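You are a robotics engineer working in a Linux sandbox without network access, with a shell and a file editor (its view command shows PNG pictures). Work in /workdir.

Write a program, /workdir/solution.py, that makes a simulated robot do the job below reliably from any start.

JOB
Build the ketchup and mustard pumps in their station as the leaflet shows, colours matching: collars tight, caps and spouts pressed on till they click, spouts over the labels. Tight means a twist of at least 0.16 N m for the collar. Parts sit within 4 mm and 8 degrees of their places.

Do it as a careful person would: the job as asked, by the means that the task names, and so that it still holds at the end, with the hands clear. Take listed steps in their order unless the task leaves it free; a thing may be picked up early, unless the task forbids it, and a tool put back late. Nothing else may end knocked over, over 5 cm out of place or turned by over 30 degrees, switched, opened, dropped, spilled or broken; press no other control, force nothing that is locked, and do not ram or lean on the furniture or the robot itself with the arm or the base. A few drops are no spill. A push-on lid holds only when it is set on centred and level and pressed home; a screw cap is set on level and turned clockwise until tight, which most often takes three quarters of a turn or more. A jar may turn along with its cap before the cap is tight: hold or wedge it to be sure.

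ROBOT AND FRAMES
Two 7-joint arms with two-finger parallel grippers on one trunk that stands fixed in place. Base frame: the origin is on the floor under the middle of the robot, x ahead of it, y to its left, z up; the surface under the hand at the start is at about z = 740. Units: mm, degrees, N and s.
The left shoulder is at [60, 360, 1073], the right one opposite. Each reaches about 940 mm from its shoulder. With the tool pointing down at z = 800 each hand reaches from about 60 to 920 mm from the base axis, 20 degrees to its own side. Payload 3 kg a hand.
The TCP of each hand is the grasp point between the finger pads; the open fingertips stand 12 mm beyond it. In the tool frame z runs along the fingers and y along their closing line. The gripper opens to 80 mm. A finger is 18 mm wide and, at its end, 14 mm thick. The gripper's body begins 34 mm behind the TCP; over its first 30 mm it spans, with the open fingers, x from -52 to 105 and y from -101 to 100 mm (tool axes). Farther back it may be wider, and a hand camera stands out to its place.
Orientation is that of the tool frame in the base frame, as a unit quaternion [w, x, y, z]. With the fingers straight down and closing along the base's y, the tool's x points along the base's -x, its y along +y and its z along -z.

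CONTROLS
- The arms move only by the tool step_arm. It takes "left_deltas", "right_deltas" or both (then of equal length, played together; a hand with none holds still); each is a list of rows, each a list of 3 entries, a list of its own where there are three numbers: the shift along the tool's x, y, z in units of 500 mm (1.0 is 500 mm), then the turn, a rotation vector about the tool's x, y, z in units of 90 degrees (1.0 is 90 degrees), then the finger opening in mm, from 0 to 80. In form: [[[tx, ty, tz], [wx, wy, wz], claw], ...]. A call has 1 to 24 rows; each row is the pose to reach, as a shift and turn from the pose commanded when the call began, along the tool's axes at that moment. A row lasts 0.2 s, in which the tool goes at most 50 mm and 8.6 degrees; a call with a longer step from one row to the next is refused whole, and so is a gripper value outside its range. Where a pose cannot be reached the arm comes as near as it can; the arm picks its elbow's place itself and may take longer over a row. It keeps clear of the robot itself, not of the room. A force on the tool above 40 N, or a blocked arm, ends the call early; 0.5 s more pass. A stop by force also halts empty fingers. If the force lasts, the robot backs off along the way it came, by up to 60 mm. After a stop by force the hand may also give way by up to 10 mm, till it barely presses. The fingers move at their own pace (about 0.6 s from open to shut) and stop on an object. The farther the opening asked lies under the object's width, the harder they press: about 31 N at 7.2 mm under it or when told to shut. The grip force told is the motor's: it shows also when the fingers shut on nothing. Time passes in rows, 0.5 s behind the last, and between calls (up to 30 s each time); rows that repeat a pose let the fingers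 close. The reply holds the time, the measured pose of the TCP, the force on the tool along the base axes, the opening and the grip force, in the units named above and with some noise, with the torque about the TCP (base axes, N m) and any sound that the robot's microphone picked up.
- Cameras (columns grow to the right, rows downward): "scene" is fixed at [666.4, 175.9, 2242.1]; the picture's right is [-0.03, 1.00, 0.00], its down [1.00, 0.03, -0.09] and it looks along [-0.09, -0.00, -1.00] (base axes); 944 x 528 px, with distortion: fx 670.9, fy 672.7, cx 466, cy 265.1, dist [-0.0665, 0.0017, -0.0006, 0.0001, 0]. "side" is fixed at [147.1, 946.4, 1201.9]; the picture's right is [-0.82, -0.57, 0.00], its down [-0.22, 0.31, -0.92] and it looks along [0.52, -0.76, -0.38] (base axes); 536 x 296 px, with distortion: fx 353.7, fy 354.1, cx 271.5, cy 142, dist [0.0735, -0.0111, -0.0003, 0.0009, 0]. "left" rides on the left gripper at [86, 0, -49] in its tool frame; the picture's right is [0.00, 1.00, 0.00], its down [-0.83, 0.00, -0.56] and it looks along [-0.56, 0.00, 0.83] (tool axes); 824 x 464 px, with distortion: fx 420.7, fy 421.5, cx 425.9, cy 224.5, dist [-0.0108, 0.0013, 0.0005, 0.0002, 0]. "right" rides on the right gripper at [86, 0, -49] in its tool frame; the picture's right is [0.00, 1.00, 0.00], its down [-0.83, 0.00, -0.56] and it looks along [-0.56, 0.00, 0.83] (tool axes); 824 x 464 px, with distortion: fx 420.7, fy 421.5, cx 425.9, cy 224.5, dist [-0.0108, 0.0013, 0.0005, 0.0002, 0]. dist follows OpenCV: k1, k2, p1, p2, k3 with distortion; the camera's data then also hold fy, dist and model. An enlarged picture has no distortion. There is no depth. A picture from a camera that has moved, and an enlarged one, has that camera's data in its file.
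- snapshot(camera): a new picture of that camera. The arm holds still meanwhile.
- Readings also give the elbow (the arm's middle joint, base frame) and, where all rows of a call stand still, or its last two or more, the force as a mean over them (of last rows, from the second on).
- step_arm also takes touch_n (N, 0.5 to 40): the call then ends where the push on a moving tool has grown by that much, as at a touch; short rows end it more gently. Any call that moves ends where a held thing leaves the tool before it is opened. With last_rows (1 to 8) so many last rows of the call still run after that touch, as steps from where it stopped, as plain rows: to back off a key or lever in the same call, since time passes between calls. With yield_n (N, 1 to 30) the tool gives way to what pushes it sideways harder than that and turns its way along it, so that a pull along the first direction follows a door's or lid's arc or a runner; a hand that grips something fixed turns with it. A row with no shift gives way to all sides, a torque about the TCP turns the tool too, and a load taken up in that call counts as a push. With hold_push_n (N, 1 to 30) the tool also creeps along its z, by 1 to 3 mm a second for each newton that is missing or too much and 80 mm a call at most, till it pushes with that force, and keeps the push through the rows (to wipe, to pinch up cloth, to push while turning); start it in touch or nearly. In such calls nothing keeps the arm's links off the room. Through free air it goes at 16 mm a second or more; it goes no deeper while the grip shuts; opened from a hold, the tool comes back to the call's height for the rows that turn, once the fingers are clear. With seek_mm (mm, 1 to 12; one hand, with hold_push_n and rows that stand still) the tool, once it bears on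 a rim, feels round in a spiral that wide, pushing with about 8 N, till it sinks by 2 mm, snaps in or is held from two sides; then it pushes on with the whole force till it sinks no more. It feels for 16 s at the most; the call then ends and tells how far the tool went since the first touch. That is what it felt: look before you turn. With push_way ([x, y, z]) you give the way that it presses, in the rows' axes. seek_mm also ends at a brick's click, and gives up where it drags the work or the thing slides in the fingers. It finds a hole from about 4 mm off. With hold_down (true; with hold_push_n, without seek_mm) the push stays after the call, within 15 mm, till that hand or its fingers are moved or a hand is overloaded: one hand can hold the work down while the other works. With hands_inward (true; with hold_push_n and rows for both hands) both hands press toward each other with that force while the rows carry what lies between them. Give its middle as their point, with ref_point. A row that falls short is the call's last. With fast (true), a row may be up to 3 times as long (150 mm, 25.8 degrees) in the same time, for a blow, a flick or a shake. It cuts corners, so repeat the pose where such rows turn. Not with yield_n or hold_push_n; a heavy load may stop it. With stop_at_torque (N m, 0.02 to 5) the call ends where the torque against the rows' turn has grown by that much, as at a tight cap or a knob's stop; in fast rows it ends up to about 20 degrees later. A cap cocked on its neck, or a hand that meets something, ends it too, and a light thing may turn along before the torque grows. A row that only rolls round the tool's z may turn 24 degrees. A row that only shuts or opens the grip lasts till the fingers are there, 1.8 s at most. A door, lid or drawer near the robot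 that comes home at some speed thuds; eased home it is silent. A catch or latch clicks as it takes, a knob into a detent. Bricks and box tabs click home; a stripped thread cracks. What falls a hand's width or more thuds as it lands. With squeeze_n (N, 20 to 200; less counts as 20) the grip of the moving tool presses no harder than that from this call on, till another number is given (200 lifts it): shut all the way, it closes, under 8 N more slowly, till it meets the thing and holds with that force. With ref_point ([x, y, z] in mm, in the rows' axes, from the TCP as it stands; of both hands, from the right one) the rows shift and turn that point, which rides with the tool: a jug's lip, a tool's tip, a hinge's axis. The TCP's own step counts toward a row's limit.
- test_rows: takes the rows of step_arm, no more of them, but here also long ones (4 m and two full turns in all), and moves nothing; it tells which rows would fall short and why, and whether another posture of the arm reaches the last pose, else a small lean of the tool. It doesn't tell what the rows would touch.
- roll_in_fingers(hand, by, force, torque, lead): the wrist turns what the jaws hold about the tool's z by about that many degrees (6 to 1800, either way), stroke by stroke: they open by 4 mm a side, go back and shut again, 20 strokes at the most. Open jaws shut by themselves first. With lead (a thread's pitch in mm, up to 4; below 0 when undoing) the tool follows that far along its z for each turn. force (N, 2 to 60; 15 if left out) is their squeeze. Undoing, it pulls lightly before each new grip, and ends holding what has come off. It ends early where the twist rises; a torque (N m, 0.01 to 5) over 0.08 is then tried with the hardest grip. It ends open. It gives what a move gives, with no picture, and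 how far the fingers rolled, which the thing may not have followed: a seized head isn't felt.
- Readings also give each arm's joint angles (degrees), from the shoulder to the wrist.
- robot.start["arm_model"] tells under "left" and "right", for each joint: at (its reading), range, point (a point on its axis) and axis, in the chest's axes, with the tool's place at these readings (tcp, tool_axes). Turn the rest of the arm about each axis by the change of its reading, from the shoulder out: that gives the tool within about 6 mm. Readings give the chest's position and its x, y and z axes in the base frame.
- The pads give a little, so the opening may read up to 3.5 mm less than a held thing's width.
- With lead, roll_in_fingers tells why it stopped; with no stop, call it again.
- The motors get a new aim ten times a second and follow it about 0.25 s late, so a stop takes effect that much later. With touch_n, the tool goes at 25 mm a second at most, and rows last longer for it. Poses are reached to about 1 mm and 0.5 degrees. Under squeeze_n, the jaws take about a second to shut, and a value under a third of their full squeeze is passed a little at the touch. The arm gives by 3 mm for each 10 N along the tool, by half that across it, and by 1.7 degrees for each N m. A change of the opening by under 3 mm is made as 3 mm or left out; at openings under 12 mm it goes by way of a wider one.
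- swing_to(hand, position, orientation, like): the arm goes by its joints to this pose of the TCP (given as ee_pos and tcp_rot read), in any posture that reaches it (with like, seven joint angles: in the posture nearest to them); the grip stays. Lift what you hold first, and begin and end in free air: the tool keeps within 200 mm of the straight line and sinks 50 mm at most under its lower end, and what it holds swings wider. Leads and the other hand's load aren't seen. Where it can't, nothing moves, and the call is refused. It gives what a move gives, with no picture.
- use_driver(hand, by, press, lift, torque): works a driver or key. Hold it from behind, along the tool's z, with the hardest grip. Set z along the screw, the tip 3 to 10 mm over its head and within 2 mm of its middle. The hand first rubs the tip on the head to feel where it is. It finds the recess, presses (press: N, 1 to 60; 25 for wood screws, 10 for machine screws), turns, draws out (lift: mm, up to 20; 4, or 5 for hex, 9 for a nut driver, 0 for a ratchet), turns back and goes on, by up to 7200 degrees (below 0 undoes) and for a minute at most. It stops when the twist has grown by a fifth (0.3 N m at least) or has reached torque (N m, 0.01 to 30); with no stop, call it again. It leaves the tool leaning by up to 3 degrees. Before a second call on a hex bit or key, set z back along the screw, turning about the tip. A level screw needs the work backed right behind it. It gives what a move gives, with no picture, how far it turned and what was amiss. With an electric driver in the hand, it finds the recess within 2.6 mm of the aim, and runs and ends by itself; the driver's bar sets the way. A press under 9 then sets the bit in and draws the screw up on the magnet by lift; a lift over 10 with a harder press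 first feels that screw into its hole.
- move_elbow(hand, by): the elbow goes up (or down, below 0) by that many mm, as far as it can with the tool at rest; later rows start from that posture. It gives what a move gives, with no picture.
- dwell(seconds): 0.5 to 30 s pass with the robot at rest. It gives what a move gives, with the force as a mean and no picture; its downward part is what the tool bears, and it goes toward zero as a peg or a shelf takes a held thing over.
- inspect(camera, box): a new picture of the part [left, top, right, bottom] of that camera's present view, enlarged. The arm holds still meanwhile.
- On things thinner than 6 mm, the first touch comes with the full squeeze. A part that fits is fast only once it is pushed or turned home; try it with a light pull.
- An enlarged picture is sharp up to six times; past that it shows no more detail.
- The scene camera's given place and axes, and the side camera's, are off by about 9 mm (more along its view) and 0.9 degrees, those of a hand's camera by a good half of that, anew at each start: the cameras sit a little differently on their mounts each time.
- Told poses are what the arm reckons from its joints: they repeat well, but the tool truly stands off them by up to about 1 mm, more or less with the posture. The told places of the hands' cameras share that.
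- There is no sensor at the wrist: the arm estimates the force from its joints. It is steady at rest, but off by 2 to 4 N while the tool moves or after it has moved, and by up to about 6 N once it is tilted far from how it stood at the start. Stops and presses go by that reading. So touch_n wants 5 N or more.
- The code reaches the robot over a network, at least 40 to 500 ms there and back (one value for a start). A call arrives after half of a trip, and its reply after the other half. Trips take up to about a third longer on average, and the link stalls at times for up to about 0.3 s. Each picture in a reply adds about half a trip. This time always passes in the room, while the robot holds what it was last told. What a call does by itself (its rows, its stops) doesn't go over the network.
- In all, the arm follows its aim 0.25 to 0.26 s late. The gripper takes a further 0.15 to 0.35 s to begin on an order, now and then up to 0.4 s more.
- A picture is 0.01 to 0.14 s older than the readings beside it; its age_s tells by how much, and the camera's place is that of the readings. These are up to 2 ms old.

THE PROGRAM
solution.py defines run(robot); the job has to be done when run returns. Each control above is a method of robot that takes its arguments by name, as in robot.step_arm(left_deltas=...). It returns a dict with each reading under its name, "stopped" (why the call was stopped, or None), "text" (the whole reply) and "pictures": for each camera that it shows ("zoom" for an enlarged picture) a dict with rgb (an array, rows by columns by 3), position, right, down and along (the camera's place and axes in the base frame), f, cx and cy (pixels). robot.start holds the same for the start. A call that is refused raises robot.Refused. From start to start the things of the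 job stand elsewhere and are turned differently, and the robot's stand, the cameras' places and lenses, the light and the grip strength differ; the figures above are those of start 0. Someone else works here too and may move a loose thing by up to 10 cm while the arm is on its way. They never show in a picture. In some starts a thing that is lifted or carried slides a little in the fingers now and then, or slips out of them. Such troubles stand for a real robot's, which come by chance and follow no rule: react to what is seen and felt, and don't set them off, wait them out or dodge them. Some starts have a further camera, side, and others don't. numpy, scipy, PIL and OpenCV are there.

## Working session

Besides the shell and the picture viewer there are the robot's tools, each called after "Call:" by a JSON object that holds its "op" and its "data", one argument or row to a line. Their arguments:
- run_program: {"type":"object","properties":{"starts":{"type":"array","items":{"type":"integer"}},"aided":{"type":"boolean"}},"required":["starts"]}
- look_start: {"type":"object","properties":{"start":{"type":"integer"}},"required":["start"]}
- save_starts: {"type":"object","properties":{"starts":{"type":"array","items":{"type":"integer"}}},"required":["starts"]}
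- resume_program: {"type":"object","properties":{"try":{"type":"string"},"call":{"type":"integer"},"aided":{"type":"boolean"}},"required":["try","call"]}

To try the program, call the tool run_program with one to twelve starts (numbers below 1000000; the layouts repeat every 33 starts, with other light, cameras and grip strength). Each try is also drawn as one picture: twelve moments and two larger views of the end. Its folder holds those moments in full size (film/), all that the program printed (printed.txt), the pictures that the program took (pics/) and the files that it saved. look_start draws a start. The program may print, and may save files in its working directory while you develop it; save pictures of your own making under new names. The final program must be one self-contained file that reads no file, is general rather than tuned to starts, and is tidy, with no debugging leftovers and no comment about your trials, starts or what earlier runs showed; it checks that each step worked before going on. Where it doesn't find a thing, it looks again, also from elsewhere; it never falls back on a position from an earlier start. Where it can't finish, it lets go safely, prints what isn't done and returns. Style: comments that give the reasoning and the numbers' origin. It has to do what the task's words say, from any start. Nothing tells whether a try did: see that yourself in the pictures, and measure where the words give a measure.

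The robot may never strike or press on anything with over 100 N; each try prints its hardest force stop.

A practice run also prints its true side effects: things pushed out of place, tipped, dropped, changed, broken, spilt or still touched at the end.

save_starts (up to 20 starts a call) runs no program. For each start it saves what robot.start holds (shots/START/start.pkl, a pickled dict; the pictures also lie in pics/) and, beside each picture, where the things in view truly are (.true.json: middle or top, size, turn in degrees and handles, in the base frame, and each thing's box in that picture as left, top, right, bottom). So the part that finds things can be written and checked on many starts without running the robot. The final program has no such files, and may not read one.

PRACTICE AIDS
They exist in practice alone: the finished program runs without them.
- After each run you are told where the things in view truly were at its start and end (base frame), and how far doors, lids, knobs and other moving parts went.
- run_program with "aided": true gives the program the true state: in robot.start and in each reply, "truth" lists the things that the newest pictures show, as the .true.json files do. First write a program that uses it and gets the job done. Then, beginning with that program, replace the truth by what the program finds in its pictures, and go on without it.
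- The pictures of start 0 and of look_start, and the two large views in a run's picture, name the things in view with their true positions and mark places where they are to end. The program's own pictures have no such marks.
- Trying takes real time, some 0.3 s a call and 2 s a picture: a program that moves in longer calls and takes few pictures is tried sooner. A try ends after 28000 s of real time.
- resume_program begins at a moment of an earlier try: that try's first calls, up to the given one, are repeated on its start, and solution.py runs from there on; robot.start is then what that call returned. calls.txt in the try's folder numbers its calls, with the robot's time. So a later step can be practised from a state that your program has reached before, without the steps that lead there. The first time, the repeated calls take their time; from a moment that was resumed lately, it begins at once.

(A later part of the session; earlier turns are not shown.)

View /workdir/tmp/m.png

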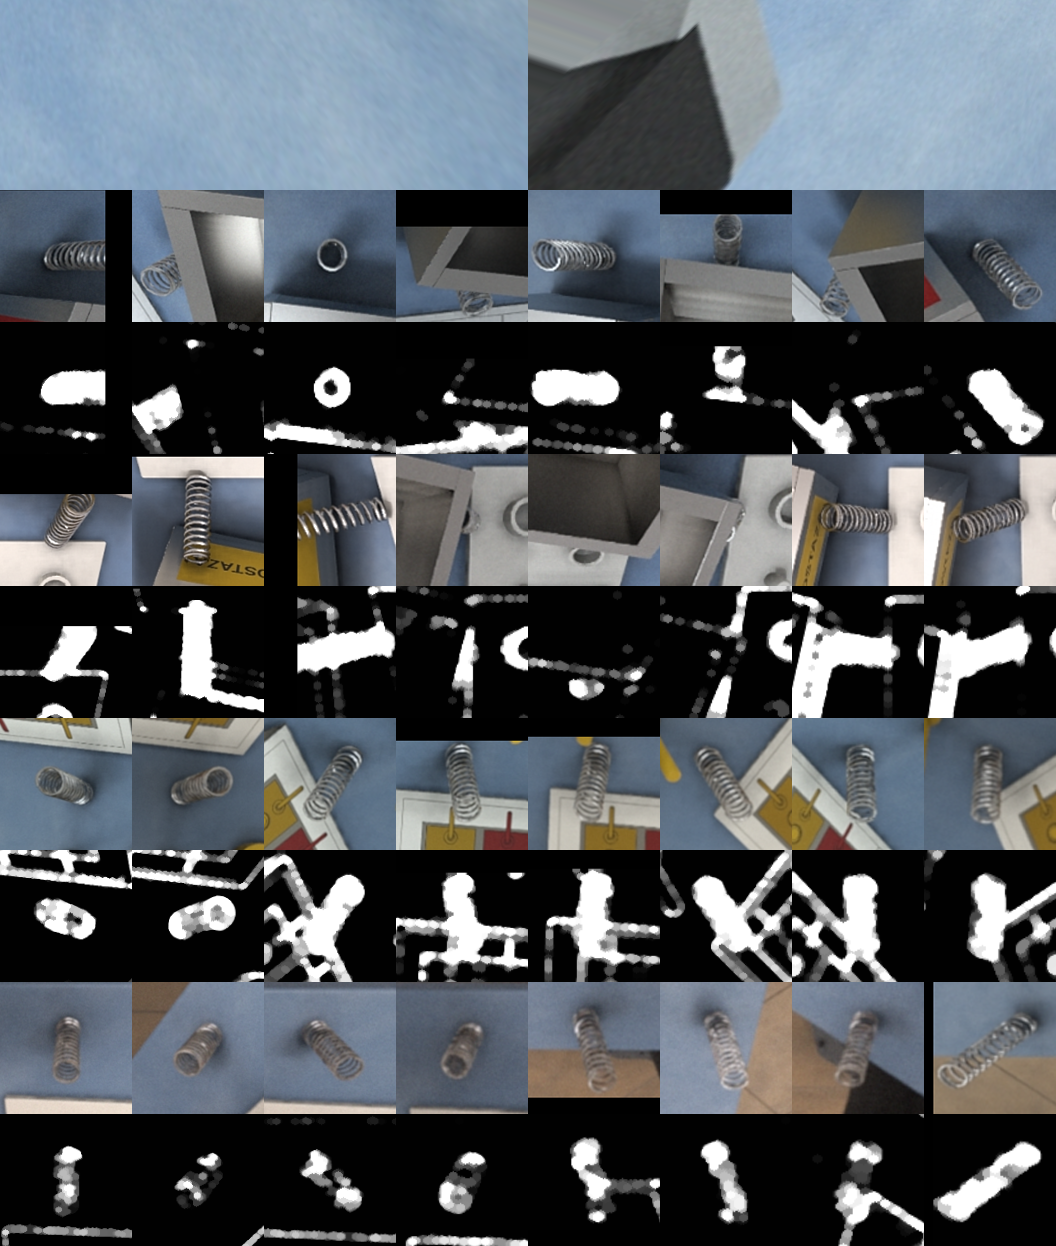

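```bash
cd /workdir && ls && wc -l src/*
```

```text
__pycache__
build.py
calib_t.py
chk_hand.py
dev.py
exp.py
exp2.py
kin.py
meas.py
mods.py
mont.py
pics
rect.py
rp.py
runs
sf2.py
shapefit.py
shots
show.py
solution.py
src
start0
sv.py
t1.py
t_cal.py
t_find.py
t_plan.py
t_views.py
t_world.py
tf.sh
tl.py
tmp
  112 src/a_geometry.py
  118 src/b_kinematics.py
  123 src/c_solids.py
   70 src/d_shapes.py
  123 src/e_views.py
  152 src/f_fitting.py
  189 src/g_finding.py
   72 src/h_calibration.py
  187 src/i_arm.py
  149 src/j_cell.py
   37 src/j_steps.py
  234 src/k_planning.py
  152 src/l_handling.py
   71 src/m_screwing.py
   41 src/n_job.py
 1830 total
```

```bash
cd /workdir && cat src/a_geometry.py src/b_kinematics.py src/c_solids.py
```

```text
import heapq
import re
from contextlib import suppress
from functools import cached_property, lru_cache
from itertools import cycle, product
from types import SimpleNamespace

import cv2
import numpy as np
from scipy.ndimage import gaussian_filter, map_coordinates
from scipy.optimize import differential_evolution, least_squares, minimize
from scipy.spatial.transform import Rotation

# ----------------------------------------------------------------------------------------------
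# Geometry. A pose is a 4 x 4 matrix in mm; angles are degrees unless a name says otherwise.
# ----------------------------------------------------------------------------------------------

X, Y, Z = np.eye(3)


def unit(v):
    v = np.asarray(v, float)
    return v / np.maximum(np.linalg.norm(v, axis=-1, keepdims=True), 1e-12)


def pose(rotation=np.eye(3), position=(0, 0, 0)):
    T = np.zeros(np.broadcast_shapes(np.shape(rotation)[:-2], np.shape(position)[:-1]) + (4, 4))
    T[..., :3, :3], T[..., :3, 3], T[..., 3, 3] = rotation, position, 1
    return T


def shift(*offset):
    return pose(position=offset if len(offset) == 3 else offset[0])


def spin(axis, radians):
    """Rotation matrices about one unit axis (Rodrigues' formula)."""
    K = np.array([[0, -axis[2], axis[1]], [axis[2], 0, -axis[0]], [-axis[1], axis[0], 0]])
    radians = np.asarray(radians, float)[..., None, None]
    return np.eye(3) + np.sin(radians) * K + (1 - np.cos(radians)) * (K @ K)


def turn(axis, degrees, about=(0, 0, 0)):
    R = spin(unit(axis), np.radians(degrees))
    return pose(R, about - R @ about)


def back(T, mm):
    return T @ shift(0, 0, -mm)


def up(T, mm):
    return shift(0, 0, mm) @ T


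def inverse(T):
    R = np.swapaxes(T[..., :3, :3], -1, -2)
    return pose(R, -(R @ T[..., :3, 3:])[..., 0])


def apply(T, points):
    return np.asarray(points, float) @ T[:3, :3].T + T[:3, 3]


def rotation_vector(T):
    return cv2.Rodrigues(np.ascontiguousarray(T[:3, :3]))[0][:, 0]


def twist(vector, position=(0, 0, 0)):
    """The pose with this rotation vector (radians) and position."""
    return pose(cv2.Rodrigues(np.array(vector, float))[0], position)


def angle_between(a, b):
    return np.degrees(np.arccos(np.clip(np.sum(unit(a) * unit(b), -1), -1, 1)))


def apart(A, B):
    """Distance and angle between two poses."""
    return np.linalg.norm(A[:3, 3] - B[:3, 3]), np.degrees(np.linalg.norm(rotation_vector(inverse(A) @ B)))


def between(A, B, step_mm, step_degrees):
    """Evenly spaced poses on the straight way from A (left out) to B."""
    distance, angle = apart(A, B)
    count = int(max(1, np.ceil(distance / step_mm), np.ceil(angle / step_degrees)))
    D = inverse(A) @ B
    return [A @ twist(rotation_vector(D) * k / count, D[:3, 3] * k / count) for k in range(1, count + 1)]


def aligned(T, direction):
    """T turned about its origin, by the shortest way, until its z axis has that direction."""
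    axis = np.cross(T[:3, 2], direction)
    axis = axis if np.linalg.norm(axis) > 1e-9 else T[:3, 0]
    return turn(axis, angle_between(T[:3, 2], direction), T[:3, 3]) @ T


def heading(vector):
    return np.degrees(np.arctan2(vector[1], vector[0]))


def wrap(degrees):
    return (degrees + 180) % 360 - 180


# Fingers down, closing along the base's y, the camera on the robot's side.
DOWN = pose(np.diag([-1.0, 1.0, -1.0]))


def leaning(position, azimuth, lean):
    """Tool pose whose wrist leans towards that azimuth; a positive lean raises the camera's side."""
    return shift(position) @ turn(Z, azimuth) @ turn(Y, lean) @ DOWN
# ----------------------------------------------------------------------------------------------
# Arm kinematics, from the model that the robot gives. Joint angles are radians here.
# ----------------------------------------------------------------------------------------------


def swept_angle(axis, a, b):
    """The turn about the axis that brings a towards b."""
    return np.arctan2(np.cross(a, b) @ axis, np.sum(a * b, -1) - (a @ axis) * (b @ axis))


def turns_for(axis, vector, onto, value):
    """Both turns of the vector about the axis after which its part along `onto` has that value."""
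    fixed = (vector @ axis) * (axis @ onto)
    a, b = vector @ onto - fixed, np.cross(axis, vector) @ onto
    with np.errstate(invalid="ignore", divide="ignore"):
        spread = np.arccos((value - fixed) / np.hypot(a, b))
    return np.arctan2(b, a) + np.stack([spread, -spread])


def rotated(R, v):
    return (R @ v[..., None])[..., 0]


class Chain:
    def __init__(self, start, side):
        model = start["arm_model"][side]
        chest = pose(np.array(start["chest axes"]).T, start["chest position"])
        self.zero = np.radians(model["at"])
        self.low, self.high = np.radians(model["range"]).T
        self.points = apply(chest, model["point"])
        self.axes = unit(np.array(model["axis"]) @ chest[:3, :3].T)
        self.tool = chest @ pose(Rotation.from_matrix(np.array(model["tool_axes"]).T).as_matrix(), model["tcp"])
        self.wrist = apply(inverse(self.tool), self.points[4])
        self.length = np.linalg.norm(np.diff(self.points[[0, 3, 4]], axis=0), axis=1).sum()

    def forward(self, q):
        """Tool pose, and each joint's point and axis, for one posture or an array of them."""
        T, points, axes = pose(position=np.zeros(q.shape[:-1] + (3,))), [], []
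        for i, (point, axis) in enumerate(zip(self.points, self.axes)):
            points.append(T[..., :3, :3] @ point + T[..., :3, 3])
            axes.append(T[..., :3, :3] @ axis)
            R = spin(axis, q[..., i] - self.zero[i])
            T = T @ pose(R, point - R @ point)
        return T @ self.tool, np.stack(points, -2), np.stack(axes, -2)

    def drift(self, q, offsets):
        """The motion from the told to the true tool pose, if the joints' zeros are off by these milliradians."""
        return self.forward(q + offsets / 1000)[0] @ inverse(self.forward(q)[0])

    def spine(self, q):
        """Points inside the links, from the elbow by the wrist to the last joint's housing."""
        T, points, _ = self.forward(q)
        return np.vstack([np.linspace(points[3], points[4], 4), apply(T, self.wrist[2] * Z)])

    def overreach(self, T):
        """By how much the arm is too short for a pose, or for each of an array of them."""
        shoulder = inverse(T)[..., :3, :] @ np.r_[self.points[0], 1]
        beside = np.linalg.norm(shoulder[..., :2], axis=-1) - np.linalg.norm(self.wrist[:2])
        return np.hypot(beside, shoulder[..., 2] - self.wrist[2]) - (self.length - 3)

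    def room(self, q):
        """Degrees left to the nearest joint limit."""
        return np.degrees(np.minimum(q - self.low, self.high - q).min(-1))

    def postures(self, T):
        """Postures that reach T, the most comfortable first.

        With the last joint chosen the rest is closed form: the shoulder-to-wrist distance gives the
        elbow, the shoulder's place as seen from the hand gives the wrist, and what is left of the
        rotation gives the three shoulder joints.
        """
        axes, shoulder, elbow, wrist, flange = self.axes, *self.points[[0, 3, 4, 6]]
        motion = T @ inverse(self.tool)
        t7 = np.arange(self.low[6], self.high[6], np.radians(3)) - self.zero[6]
        seen = spin(axes[6], t7) @ (apply(inverse(motion), shoulder) - flange) + flange - wrist
        fore, upper = wrist - elbow, shoulder - elbow
        t4 = turns_for(axes[3], fore, upper, (fore @ fore + upper @ upper - np.sum(seen ** 2, -1)) / 2)
        t4 = np.fmax(*np.radians(wrap(np.degrees(t4 + self.zero[3])))) - self.zero[3]
        unbent = spin(axes[3], -t4) @ upper - fore
        t6 = turns_for(axes[5], seen, axes[4], unbent @ axes[4])
        t5 = swept_angle(axes[4], rotated(spin(axes[5], t6), seen), unbent)
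        outer = spin(axes[3], t4) @ spin(axes[4], t5) @ spin(axes[5], t6) @ spin(axes[6], t7)
        inner = motion[:3, :3] @ np.swapaxes(outer, -1, -2)
        t2 = turns_for(axes[1], axes[2], axes[0], inner @ axes[2] @ axes[0])
        t1 = swept_angle(axes[0], spin(axes[1], t2) @ axes[2], inner @ axes[2])
        t3 = swept_angle(axes[2], axes[1], rotated(spin(axes[1], -t2) @ spin(axes[0], -t1), inner @ axes[1]))
        q = np.stack(np.broadcast_arrays(t1, t2, t3, t4, t5, t6, t7), -1).reshape(-1, 7) + self.zero
        q = q[np.isfinite(q).all(1)]
        q = (q - self.low) % (2 * np.pi) + self.low
        # Keep to the family of postures with the upper arm ahead of the trunk and the wrist unflipped:
        # between these the joints have short ways.
        q = q[(self.room(q) > 4) & (np.abs(q[:, [0, 2, 4]]) < np.radians([115, 115, 135])).all(1)]
        return q[np.argsort(self.strain(q))]

    def strain(self, q):
        """Grows with a swung-out elbow, a twisted forearm, a stretched arm and joints near their ends."""
        degrees = np.degrees(q)
        near_end = np.maximum(0, 1 - np.degrees(np.minimum(q - self.low, self.high - q)) / 25)
        stretched = np.maximum(0, 1 - (degrees[..., 3] - 27) / 30)
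        return np.sum((degrees[..., [0, 2, 4]] / [110, 110, 130]) ** 2, -1) + 3 * np.sum(near_end ** 2, -1) + 2 * stretched ** 2

    def follow(self, q, poses):
        """The postures on a way of closely spaced poses, as far as the joints can go with room to spare."""
        postures = []
        for T in poses:
            for _ in range(12):
                F, points, axes = self.forward(q)
                # 300 mm weigh as much as one radian.
                error = np.r_[(T[:3, 3] - F[:3, 3]) / 300, rotation_vector(T @ inverse(F))]
                if np.linalg.norm(error) < 1e-3:
                    break
                J = np.vstack([np.cross(axes, F[:3, 3] - points).T / 300, axes.T])
                q = q + J.T @ np.linalg.solve(J @ J.T + 1e-3 * np.eye(6), error)
            # At 27 degrees the elbow is stretched out.
            if np.linalg.norm(error) > 2e-3 or self.room(q) < 4 or q[3] < np.radians(32):
                break
            postures.append(q)
        return postures
# ----------------------------------------------------------------------------------------------
# Solids. Every shape is a few convex pieces; a piece is a stack of rings of corner points.
# ----------------------------------------------------------------------------------------------


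def circle(centre, axis, radius, count=32):
    axis = unit(axis)
    u = unit(np.cross(Y if abs(axis[0]) > 0.9 else X, axis))
    return centre + radius * spin(axis, np.arange(count) * 2 * np.pi / count) @ u


def lathe(*profile, at=(0, 0)):
    """A round piece along z, from pairs of height and radius."""
    return np.array([circle(np.array([*at, z]), Z, radius) for z, radius in profile])


def slab(*profile):
    """A four-sided piece along z, from triples of height, x range and y range."""
    return np.array([[[x[0], y[0], z], [x[1], y[0], z], [x[1], y[1], z], [x[0], y[1], z]] for z, x, y in profile], float)


def box(x, y, z):
    return slab((z[0], x, y), (z[1], x, y))


def pipe(path, radius):
    """The pieces of a tube along a line of points."""
    path = np.array(path, float)
    ways = unit(np.diff(path, axis=0))
    rings = [circle(p, way, radius, 16) for p, way in zip(path, [ways[0], *(ways[:-1] + ways[1:]), ways[-1]])]
    return [np.array(pair) for pair in zip(rings, rings[1:])]


def bounding_planes(piece):
    """Sixteen planes round the piece and one at each end, as rows of normal and offset."""
    axis = unit(np.cross(piece[0, 1] - piece[0, 0], piece[0, 2] - piece[0, 1]))
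    axis = axis * np.sign(axis @ (piece[-1].mean(0) - piece[0].mean(0)))
    outward = spin(axis, np.arange(16) * np.pi / 8) @ unit(piece[0, 1] - piece[0, 0])
    first, last = (piece[0] @ outward.T).max(0), (piece[-1] @ outward.T).max(0)
    length = axis @ (piece[-1].mean(0) - piece[0].mean(0))
    taper = (last - first) / length * (len(piece) == 2)
    normals = np.vstack([unit(outward - taper[:, None] * axis), axis, -axis])
    return np.c_[normals, -(piece.reshape(-1, 3) @ normals.T).max(0)]


def evenly(line, spacing):
    """Points along a line of points, no farther apart than the spacing."""
    way = np.r_[0, np.cumsum(np.linalg.norm(np.diff(line, axis=0), axis=1))]
    steps = np.linspace(0, way[-1], int(np.ceil(way[-1] / spacing)) + 1)
    return np.stack([np.interp(steps, way, column) for column in line.T], 1)


class Solid:
    def __init__(self, *pieces, planes=None, shades=""):
        self.pieces, self.shades = pieces, np.broadcast_to(shades, len(pieces))
        self.planes = np.array([bounding_planes(p) for p in pieces]).reshape(-1, 18, 4) if planes is None else planes
        self.low = np.array([p.min((0, 1)) for p in pieces]).reshape(-1, 3)
        self.high = np.array([p.max((0, 1)) for p in pieces]).reshape(-1, 3)

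    def at(self, T, shade=None):
        return Solid(*(apply(T, p) for p in self.pieces), planes=self.planes @ inverse(T), shades=shade or self.shades)

    def __add__(self, other):
        return Solid(*self.pieces, *other.pieces, planes=np.r_[self.planes, other.planes], shades=np.r_[self.shades, other.shades])

    def only(self, shade):
        chosen = np.flatnonzero(self.shades == shade)
        return Solid(*(self.pieces[k] for k in chosen), planes=self.planes[chosen])

    def skin(self, spacing):
        """Points all over the surface."""
        points = []
        for piece in self.pieces:
            ends = piece[[0, -1]].mean(1, keepdims=True) + 0 * piece[:1]
            rings = np.concatenate([ends[:1], piece, ends[1:]])
            for a, b in zip(rings, rings[1:]):
                for t in np.linspace(0, 1, int(np.linalg.norm(b - a, axis=1).max() / spacing) + 2):
                    ring = a + t * (b - a)
                    edges = zip(ring, np.roll(ring, 1, 0)) if len(ring) == 4 else [[*ring, ring[0]]]
                    points += [evenly(np.array(edge), spacing) for edge in edges]
        points = np.vstack(points)
        # Where points crowd, the outermost one of each small cell is enough.
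        points = points[np.argsort(-np.linalg.norm(points - points.mean(0), axis=1))]
        return points[np.unique(np.round(points / (0.7 * spacing)), axis=0, return_index=True)[1]]

    def near(self, low, high):
        return self.planes[(self.low < high).all(1) & (self.high > low).all(1)]

    def distances(self, points, reach=12):
        """How far each point lies outside the solid (below 0: inside), up to `reach`."""
        planes = self.near(points.min(0) - reach, points.max(0) + reach)
        if not len(planes):
            return np.full(len(points), float(reach))
        return np.minimum((planes[..., :3] @ points.T + planes[..., 3:]).max(1).min(0), reach)

    def hides(self, eye, points, slack=0.0):
        """Whether the line of sight to each point passes through a piece that is grown by `slack`."""
        planes = self.near(np.minimum(points.min(0), eye) - slack, np.maximum(points.max(0), eye) + slack)
        start = (planes[..., :3] @ eye + planes[..., 3] - slack)[..., None]
        rate = planes[..., :3] @ (points - eye).T + 1e-9
        crossing = -start / rate
        enters, leaves = np.where(rate < 0, crossing, 0).max(1), np.where(rate > 0, crossing, 1).min(1)
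        return (np.maximum(enters, 0) < np.minimum(leaves, 1)).any(0)


@lru_cache(64)
def fingers(opening):
    """The task gives the fingertips; behind the pads the pictures show the fingers flaring outward."""
    inner = opening / 2
    tip = box((-9, 9), (inner, inner + 14), (-7, 12))
    root = slab((-35, (-11, 11), (inner, inner + 27)), (-22, (-11, 11), (inner, inner + 27)))
    flare = slab((-22, (-11, 11), (inner, inner + 26)), (-7, (-9.5, 9.5), (inner, inner + 15)))
    return Solid(*(piece * [1, side, 1] for piece in (tip, root, flare) for side in (1, -1)))


# The hand behind the fingers, as the other hand's camera shows it: palm, plug box, camera, its stalk,
# flange, and the knob and cable beside the flange.
HAND = Solid(slab((-100, (-31, 31), (-102, 102)), (-34, (-19, 19), (-102, 102))),
             box((-53, -20), (-18, 18), (-78, -38)),
             apply(shift(93, 0, -60) @ turn(Y, -34), box((-14, 14), (-14, 14), (-14, 14))),
             *pipe([(25, 0, -92), (90, 0, -62)], 6),
             lathe((-160, 46), (-100, 46)),
             box((-22, 22), (-92, 92), (-138, -100)))
```

```bash
cd /workdir && cat src/d_shapes.py src/e_views.py
```

```text
# ----------------------------------------------------------------------------------------------
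# The things of the job, as measured in enlarged pictures. A part's z is up when it is built in.
# ----------------------------------------------------------------------------------------------

TABLE = 740
COLOURS = ("red", "yellow")

# The station's origin is the middle of its top; the labels are on its -y side.
STATION_TOP = TABLE + 95
WELLS = {"red": -66, "yellow": 66}
STATION = Solid(box((-132, 132), (-62, -50), (-95, 0)), box((-132, 132), (50, 62), (-95, 0)),
                *(box(x, (-50, 50), (-95, 0)) for x in ((-132, -116), (-16, 16), (116, 132))))
STATION += Solid(*(box((x - 52, x + 52), (-62, -61), (-75, -12)) for x in WELLS.values()), shades=COLOURS)

# The left rack, from the middle of its plate's top; the right one is its mirror image.
RACK_TOP = TABLE + 8
RACK_PLATE = box((-140, 140), (-120, 120), (-8, 0))
RACK_FITTINGS = [box((19, 131), (y - 2.5, y + 2.5), (0, 89)) for y in (-3.5, 101.5)] + [
    lathe((0, radius), (height, radius), at=at) for at, radius, height in
    (((-105, -80), 8.5, 4), ((-45, -80), 8.5, 4), ((25, -75.5), 6.5, 16), ((95, -75.5), 17, 10), ((-45, 69.5), 11, 12))]

# A pump body's origin is the middle of its plate's top. Both necks end 18 mm above it.
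BARREL, OUTLET, NECK = shift(0, 17, 0), shift(0, -33, 0), 18


class Kind:
    """A kind of part.

    shown: the solid that shows its shade; steel: the bare steel on a coloured part.
    grips: the round places to grip it by, as place of the axis, width, lowest and highest z.
    spins: the turns about z that change its outline; alike: poses with nearly the same outline, and
    marks: points on necks and holes that tell these apart.
    """

    def __init__(self, name, shown, grips, steel=Solid(), spins=(0,), alike=(), marks=np.zeros((1, 3))):
        self.name, self.shown, self.steel, self.solid, self.grips = name, shown, steel, shown + steel, grips
        self.spins, self.alike, self.marks = spins, alike, marks
        self.middle, self.skin, self.round = (shown.low[0] + shown.high[0]) / 2, self.solid.skin(8), len(spins) == 1


def rod(radius, low, high, at=(0, 0)):
    return lathe((low, radius), (high, radius), at=at)


def mouth(radius, z, at=(0, 0)):
    return circle(np.array([*at, z]), Z, radius, 6)


BODY = Kind("body",
            Solid(box((-56, 56), (-56, 56), (-4, 0)), slab((-11, (-47, 47), (-47, 47)), (-4, (-49.5, 49.5), (-49.5, 49.5)))),
            [((0, 17), 31, 0, 18), ((0, 17), 30, -85, -11)],
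            Solid(rod(15.5, 0, NECK, (0, 17)), rod(11.5, 0, NECK, (0, -33)), rod(15, -85, -11, (0, 17)),
                  *pipe([(0, -33, -11), (0, -33, -62), (0, 3, -77)], 4.5)),
            spins=(0, 22, 45, 67),
            alike=[turn(Z, spin) @ turn(X, flip, (0, 0, -2)) for spin in (0, 90, 180, 270) for flip in (0, 180)][1:],
            marks=np.vstack([mouth(12, NECK, (0, 17)), mouth(9.5, NECK, (0, -33)), mouth(8, -50, (0, 17)), mouth(8, -80, (0, 17))]))
BALL = Kind("ball", Solid(lathe(*((7 * np.sin(a), 7 * np.cos(a)) for a in np.radians(np.arange(-80, 81, 20))))), [((0, 0), 14, -2.5, 2.5)])
SPRING = Kind("spring", Solid(rod(10.75, -35, 35)), [((0, 0), 21.5, -33, 33)])
PLUNGER = Kind("plunger", Solid(rod(5, 13.5, 75), rod(11.75, 0, 13.5)), [((0, 0), 10, 14, 74), ((0, 0), 23.5, 1, 13)])
COLLAR = Kind("collar", Solid(rod(21, 0, 18)), [((0, 0), 42, 0, 18)], alike=[turn(X, 180, (0, 0, 9))], marks=mouth(2, 18.3))
CAP = Kind("cap", Solid(lathe((0, 18), (18.5, 18), (20.3, 13), (21.5, 7), (22, 1))), [((0, 0), 36, 0, 18)],
           alike=[turn(X, 180, (0, 0, 10))], marks=mouth(2, -0.3))
SPOUT = Kind("spout",
             Solid(lathe((0, 15), (19.5, 15), (25.5, 8.5)),
                   *pipe([(0, 0, 25), (0, 0, 38), (0, -2.5, 43), (0, -8, 45.3), (0, -53, 43.3), (0, -58.5, 40), (0, -62.4, 31)], 5)),
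             [((0, 0), 30, 0, 19.5)], spins=range(0, 360, 30))

# The leaflet's stand, from the middle of its foot: a tent whose front leans back by 27 degrees. Its fine
# print looks like a spring's coils.
LEAFLET = Solid(slab((0, (-98, 98), (-212, 212)), (285, (45, 60), (-212, 212))), shades="steel")
# ----------------------------------------------------------------------------------------------
# Pictures. Only the hand cameras are used: they come close, and they can be calibrated.
# ----------------------------------------------------------------------------------------------

CAMERA = shift(86, 0, -49) @ pose(np.array([[0, 1, 0], [-0.829, 0, -0.559], [-0.559, 0, 0.829]]).T)


def ramp(values, low, high):
    return np.clip((values - low) / (high - low), 0, 1)


class View:
    def __init__(self, picture, arm, hands):
        self.K = np.array([[picture["f"], 0, picture["cx"]], [0, picture.get("fy", picture["f"]), picture["cy"]], [0, 0, 1]])
        rgb = np.ascontiguousarray(picture["rgb"])
        self.size = rgb.shape[1::-1]
        maps = cv2.initUndistortRectifyMap(self.K, np.array(picture.get("dist", np.zeros(5))), None, self.K, self.size, cv2.CV_32FC1)
        self.rgb = cv2.remap(rgb, *maps, cv2.INTER_CUBIC, borderMode=cv2.BORDER_REPLICATE)
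        self.arm, self.posture, self.told_tool, self.hands, self.shades = arm, arm.posture, arm.told, hands, {}
        told = pose(np.array([picture[axis] for axis in ("right", "down", "along")]).T, picture["position"])
        self.on_mount = inverse(arm.told @ CAMERA) @ told
        self.place()

    def place(self):
        """Sets the camera's pose by the arm's calibration."""
        self.tool = self.arm.chain.drift(self.posture, self.arm.offsets) @ self.told_tool
        self.pose = self.tool @ self.arm.camera @ self.on_mount
        self.eye, self.P = self.pose[:3, 3], self.K @ inverse(self.pose)[:3]

    def project(self, points):
        """Pixels and depths."""
        p = points @ self.P[:, :3].T + self.P[:, 3]
        return p[..., :2] / np.maximum(p[..., 2:], 1), p[..., 2]

    def covers(self, pixels, border=3):
        return ((pixels > border) & (pixels < np.array(self.size) - 1 - border)).all(-1)

    def rays(self, pixels):
        """Directions through the pixels, per mm of depth."""
        return np.concatenate([pixels, np.ones_like(pixels[..., :1])], -1) @ (self.pose[:3, :3] @ np.linalg.inv(self.K)).T

    def blank(self, image, solid, rim):
        """A copy of the image with 0 where the solid shows, and that many pixels round it."""
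        mask = np.zeros_like(image)
        for piece in solid.pieces:
            pixels, depths = self.project(piece.reshape(-1, 3))
            if depths.min() > 1:
                cv2.fillConvexPoly(mask, cv2.convexHull(pixels.astype(np.int32)), 1)
        return image * (cv2.dilate(mask, np.ones((2 * rim + 1,) * 2)) == 0)

    def shade(self, name, place):
        """How surely each pixel shows red, yellow, the table's blue, dark, an edge, or steel near that place (1 to 255)."""
        per_mm = np.clip(round(2 * self.K[0, 0] / np.linalg.norm(place - self.eye)) / 2, 1, 6) if name == "steel" else 0
        if (name, per_mm) not in self.shades:
            r, g, b = cv2.split(cv2.GaussianBlur(self.rgb.astype(np.float32), (0, 0), 0.8))
            # Ratios hold in any light; the 12 grey levels quiet the grain in dark places.
            bright = np.maximum(np.maximum(r, g), b) + 12
            if name == "red":
                sure = ramp((r - np.maximum(g, b) - 0.9 * np.maximum(g - b, 0)) / bright, 0.04, 0.38)
            elif name == "yellow":
                sure = ramp((np.minimum(r, g) - b - 0.9 * np.maximum(r - g, 0)) / bright, 0.05, 0.27)
            elif name == "blue":
                sure = ramp((b - r) / bright, 0.0, 0.2)
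            elif name == "dark":
                sure = ramp(-bright, -160, -20)
            elif name == "edge":
                slope = np.hypot(cv2.Sobel(g, -1, 1, 0), cv2.Sobel(g, -1, 0, 1)) / 8
                sure = ramp(slope / (cv2.blur(g, (7, 7)) + 30), 0.012, 0.05)
            else:
                # Steel is a patch of fine glints, above the grain. Closing fills the gaps between a
                # spring's coils; opening then wipes out the thin lines that other things' edges leave.
                fine = np.abs(r - cv2.GaussianBlur(r, (0, 0), max(1.2, 0.6 * per_mm))) / (cv2.blur(r, (9, 9)) + 30)
                sure = ramp(fine - 3 * np.median(fine), 0.005, 0.025)
                for operation, mm in (cv2.MORPH_CLOSE, 5), (cv2.MORPH_OPEN, 7):
                    sure = cv2.morphologyEx(sure, operation, cv2.getStructuringElement(cv2.MORPH_ELLIPSE, (int(mm * per_mm) | 1,) * 2))
            self.shades[name, per_mm] = (1 + 254 * sure).astype(np.uint8)
        return self.shades[name, per_mm]


def lookup(image, pixels):
    return cv2.remap(image, pixels.astype(np.float32), None, cv2.INTER_LINEAR, borderMode=cv2.BORDER_REPLICATE).astype(np.float32)


class Grid:
    """Cells in a box over the table."""

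    def __init__(self, low, high, cell):
        self.low, self.cell = np.array(low, float), cell
        self.shape = tuple(((np.array(high) - low) // cell).astype(int) + 1)

    def places(self, cells):
        return self.low[:np.shape(cells)[-1]] + self.cell * np.asarray(cells)

    def cells(self, places):
        return np.round((places - self.low[:np.shape(places)[-1]]) / self.cell).astype(np.int32)

    def layer(self, view, image, z, known):
        """The image as thrown on the level z; 0 where the view doesn't reach or something known is in the way."""
        H = view.P @ [[0, self.cell, self.low[0]], [self.cell, 0, self.low[1]], [0, 0, z], [0, 0, 1]]
        layer = cv2.warpPerspective(image, H, self.shape[1::-1], flags=cv2.INTER_NEAREST | cv2.WARP_INVERSE_MAP)
        layer[H[2, 0] * np.arange(self.shape[1]) + H[2, 1] * np.arange(self.shape[0])[:, None] < -H[2, 2]] = 0
        for piece in (view.hands + known).pieces:
            corners = piece.reshape(-1, 3) - view.eye
            level = z - view.eye[2]
            if corners[:, 2].max() > level + 1:
                shadow = view.eye[:2] + corners[:, :2] * level / np.clip(corners[:, 2:], level, -5)
                cv2.fillConvexPoly(layer, cv2.convexHull(self.cells(shadow)[:, ::-1].copy()), 0)
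        return layer

    def vote(self, views, shade, known=Solid()):
        """The shade's mean (0 to 1) in each cell over the views that see it; half of that if one view alone does.

        A known thing of the same shade tells nothing about the cells in front of it.
        """
        total, count = np.zeros(self.shape, np.uint16), np.zeros(self.shape, np.uint8)
        for view in views:
            below = view.eye + view.pose[:3, 2] * (view.eye[2] - TABLE) / max(-view.pose[2, 2], 0.5)
            image = view.blank(view.shade(shade, below), known.only(shade), 2)
            for k in range(self.shape[2]):
                layer = self.layer(view, image, self.low[2] + k * self.cell, known)
                total[..., k] += layer
                count[..., k] += layer > 0
        return total / (np.float32(255) * np.maximum(count, 2))
```

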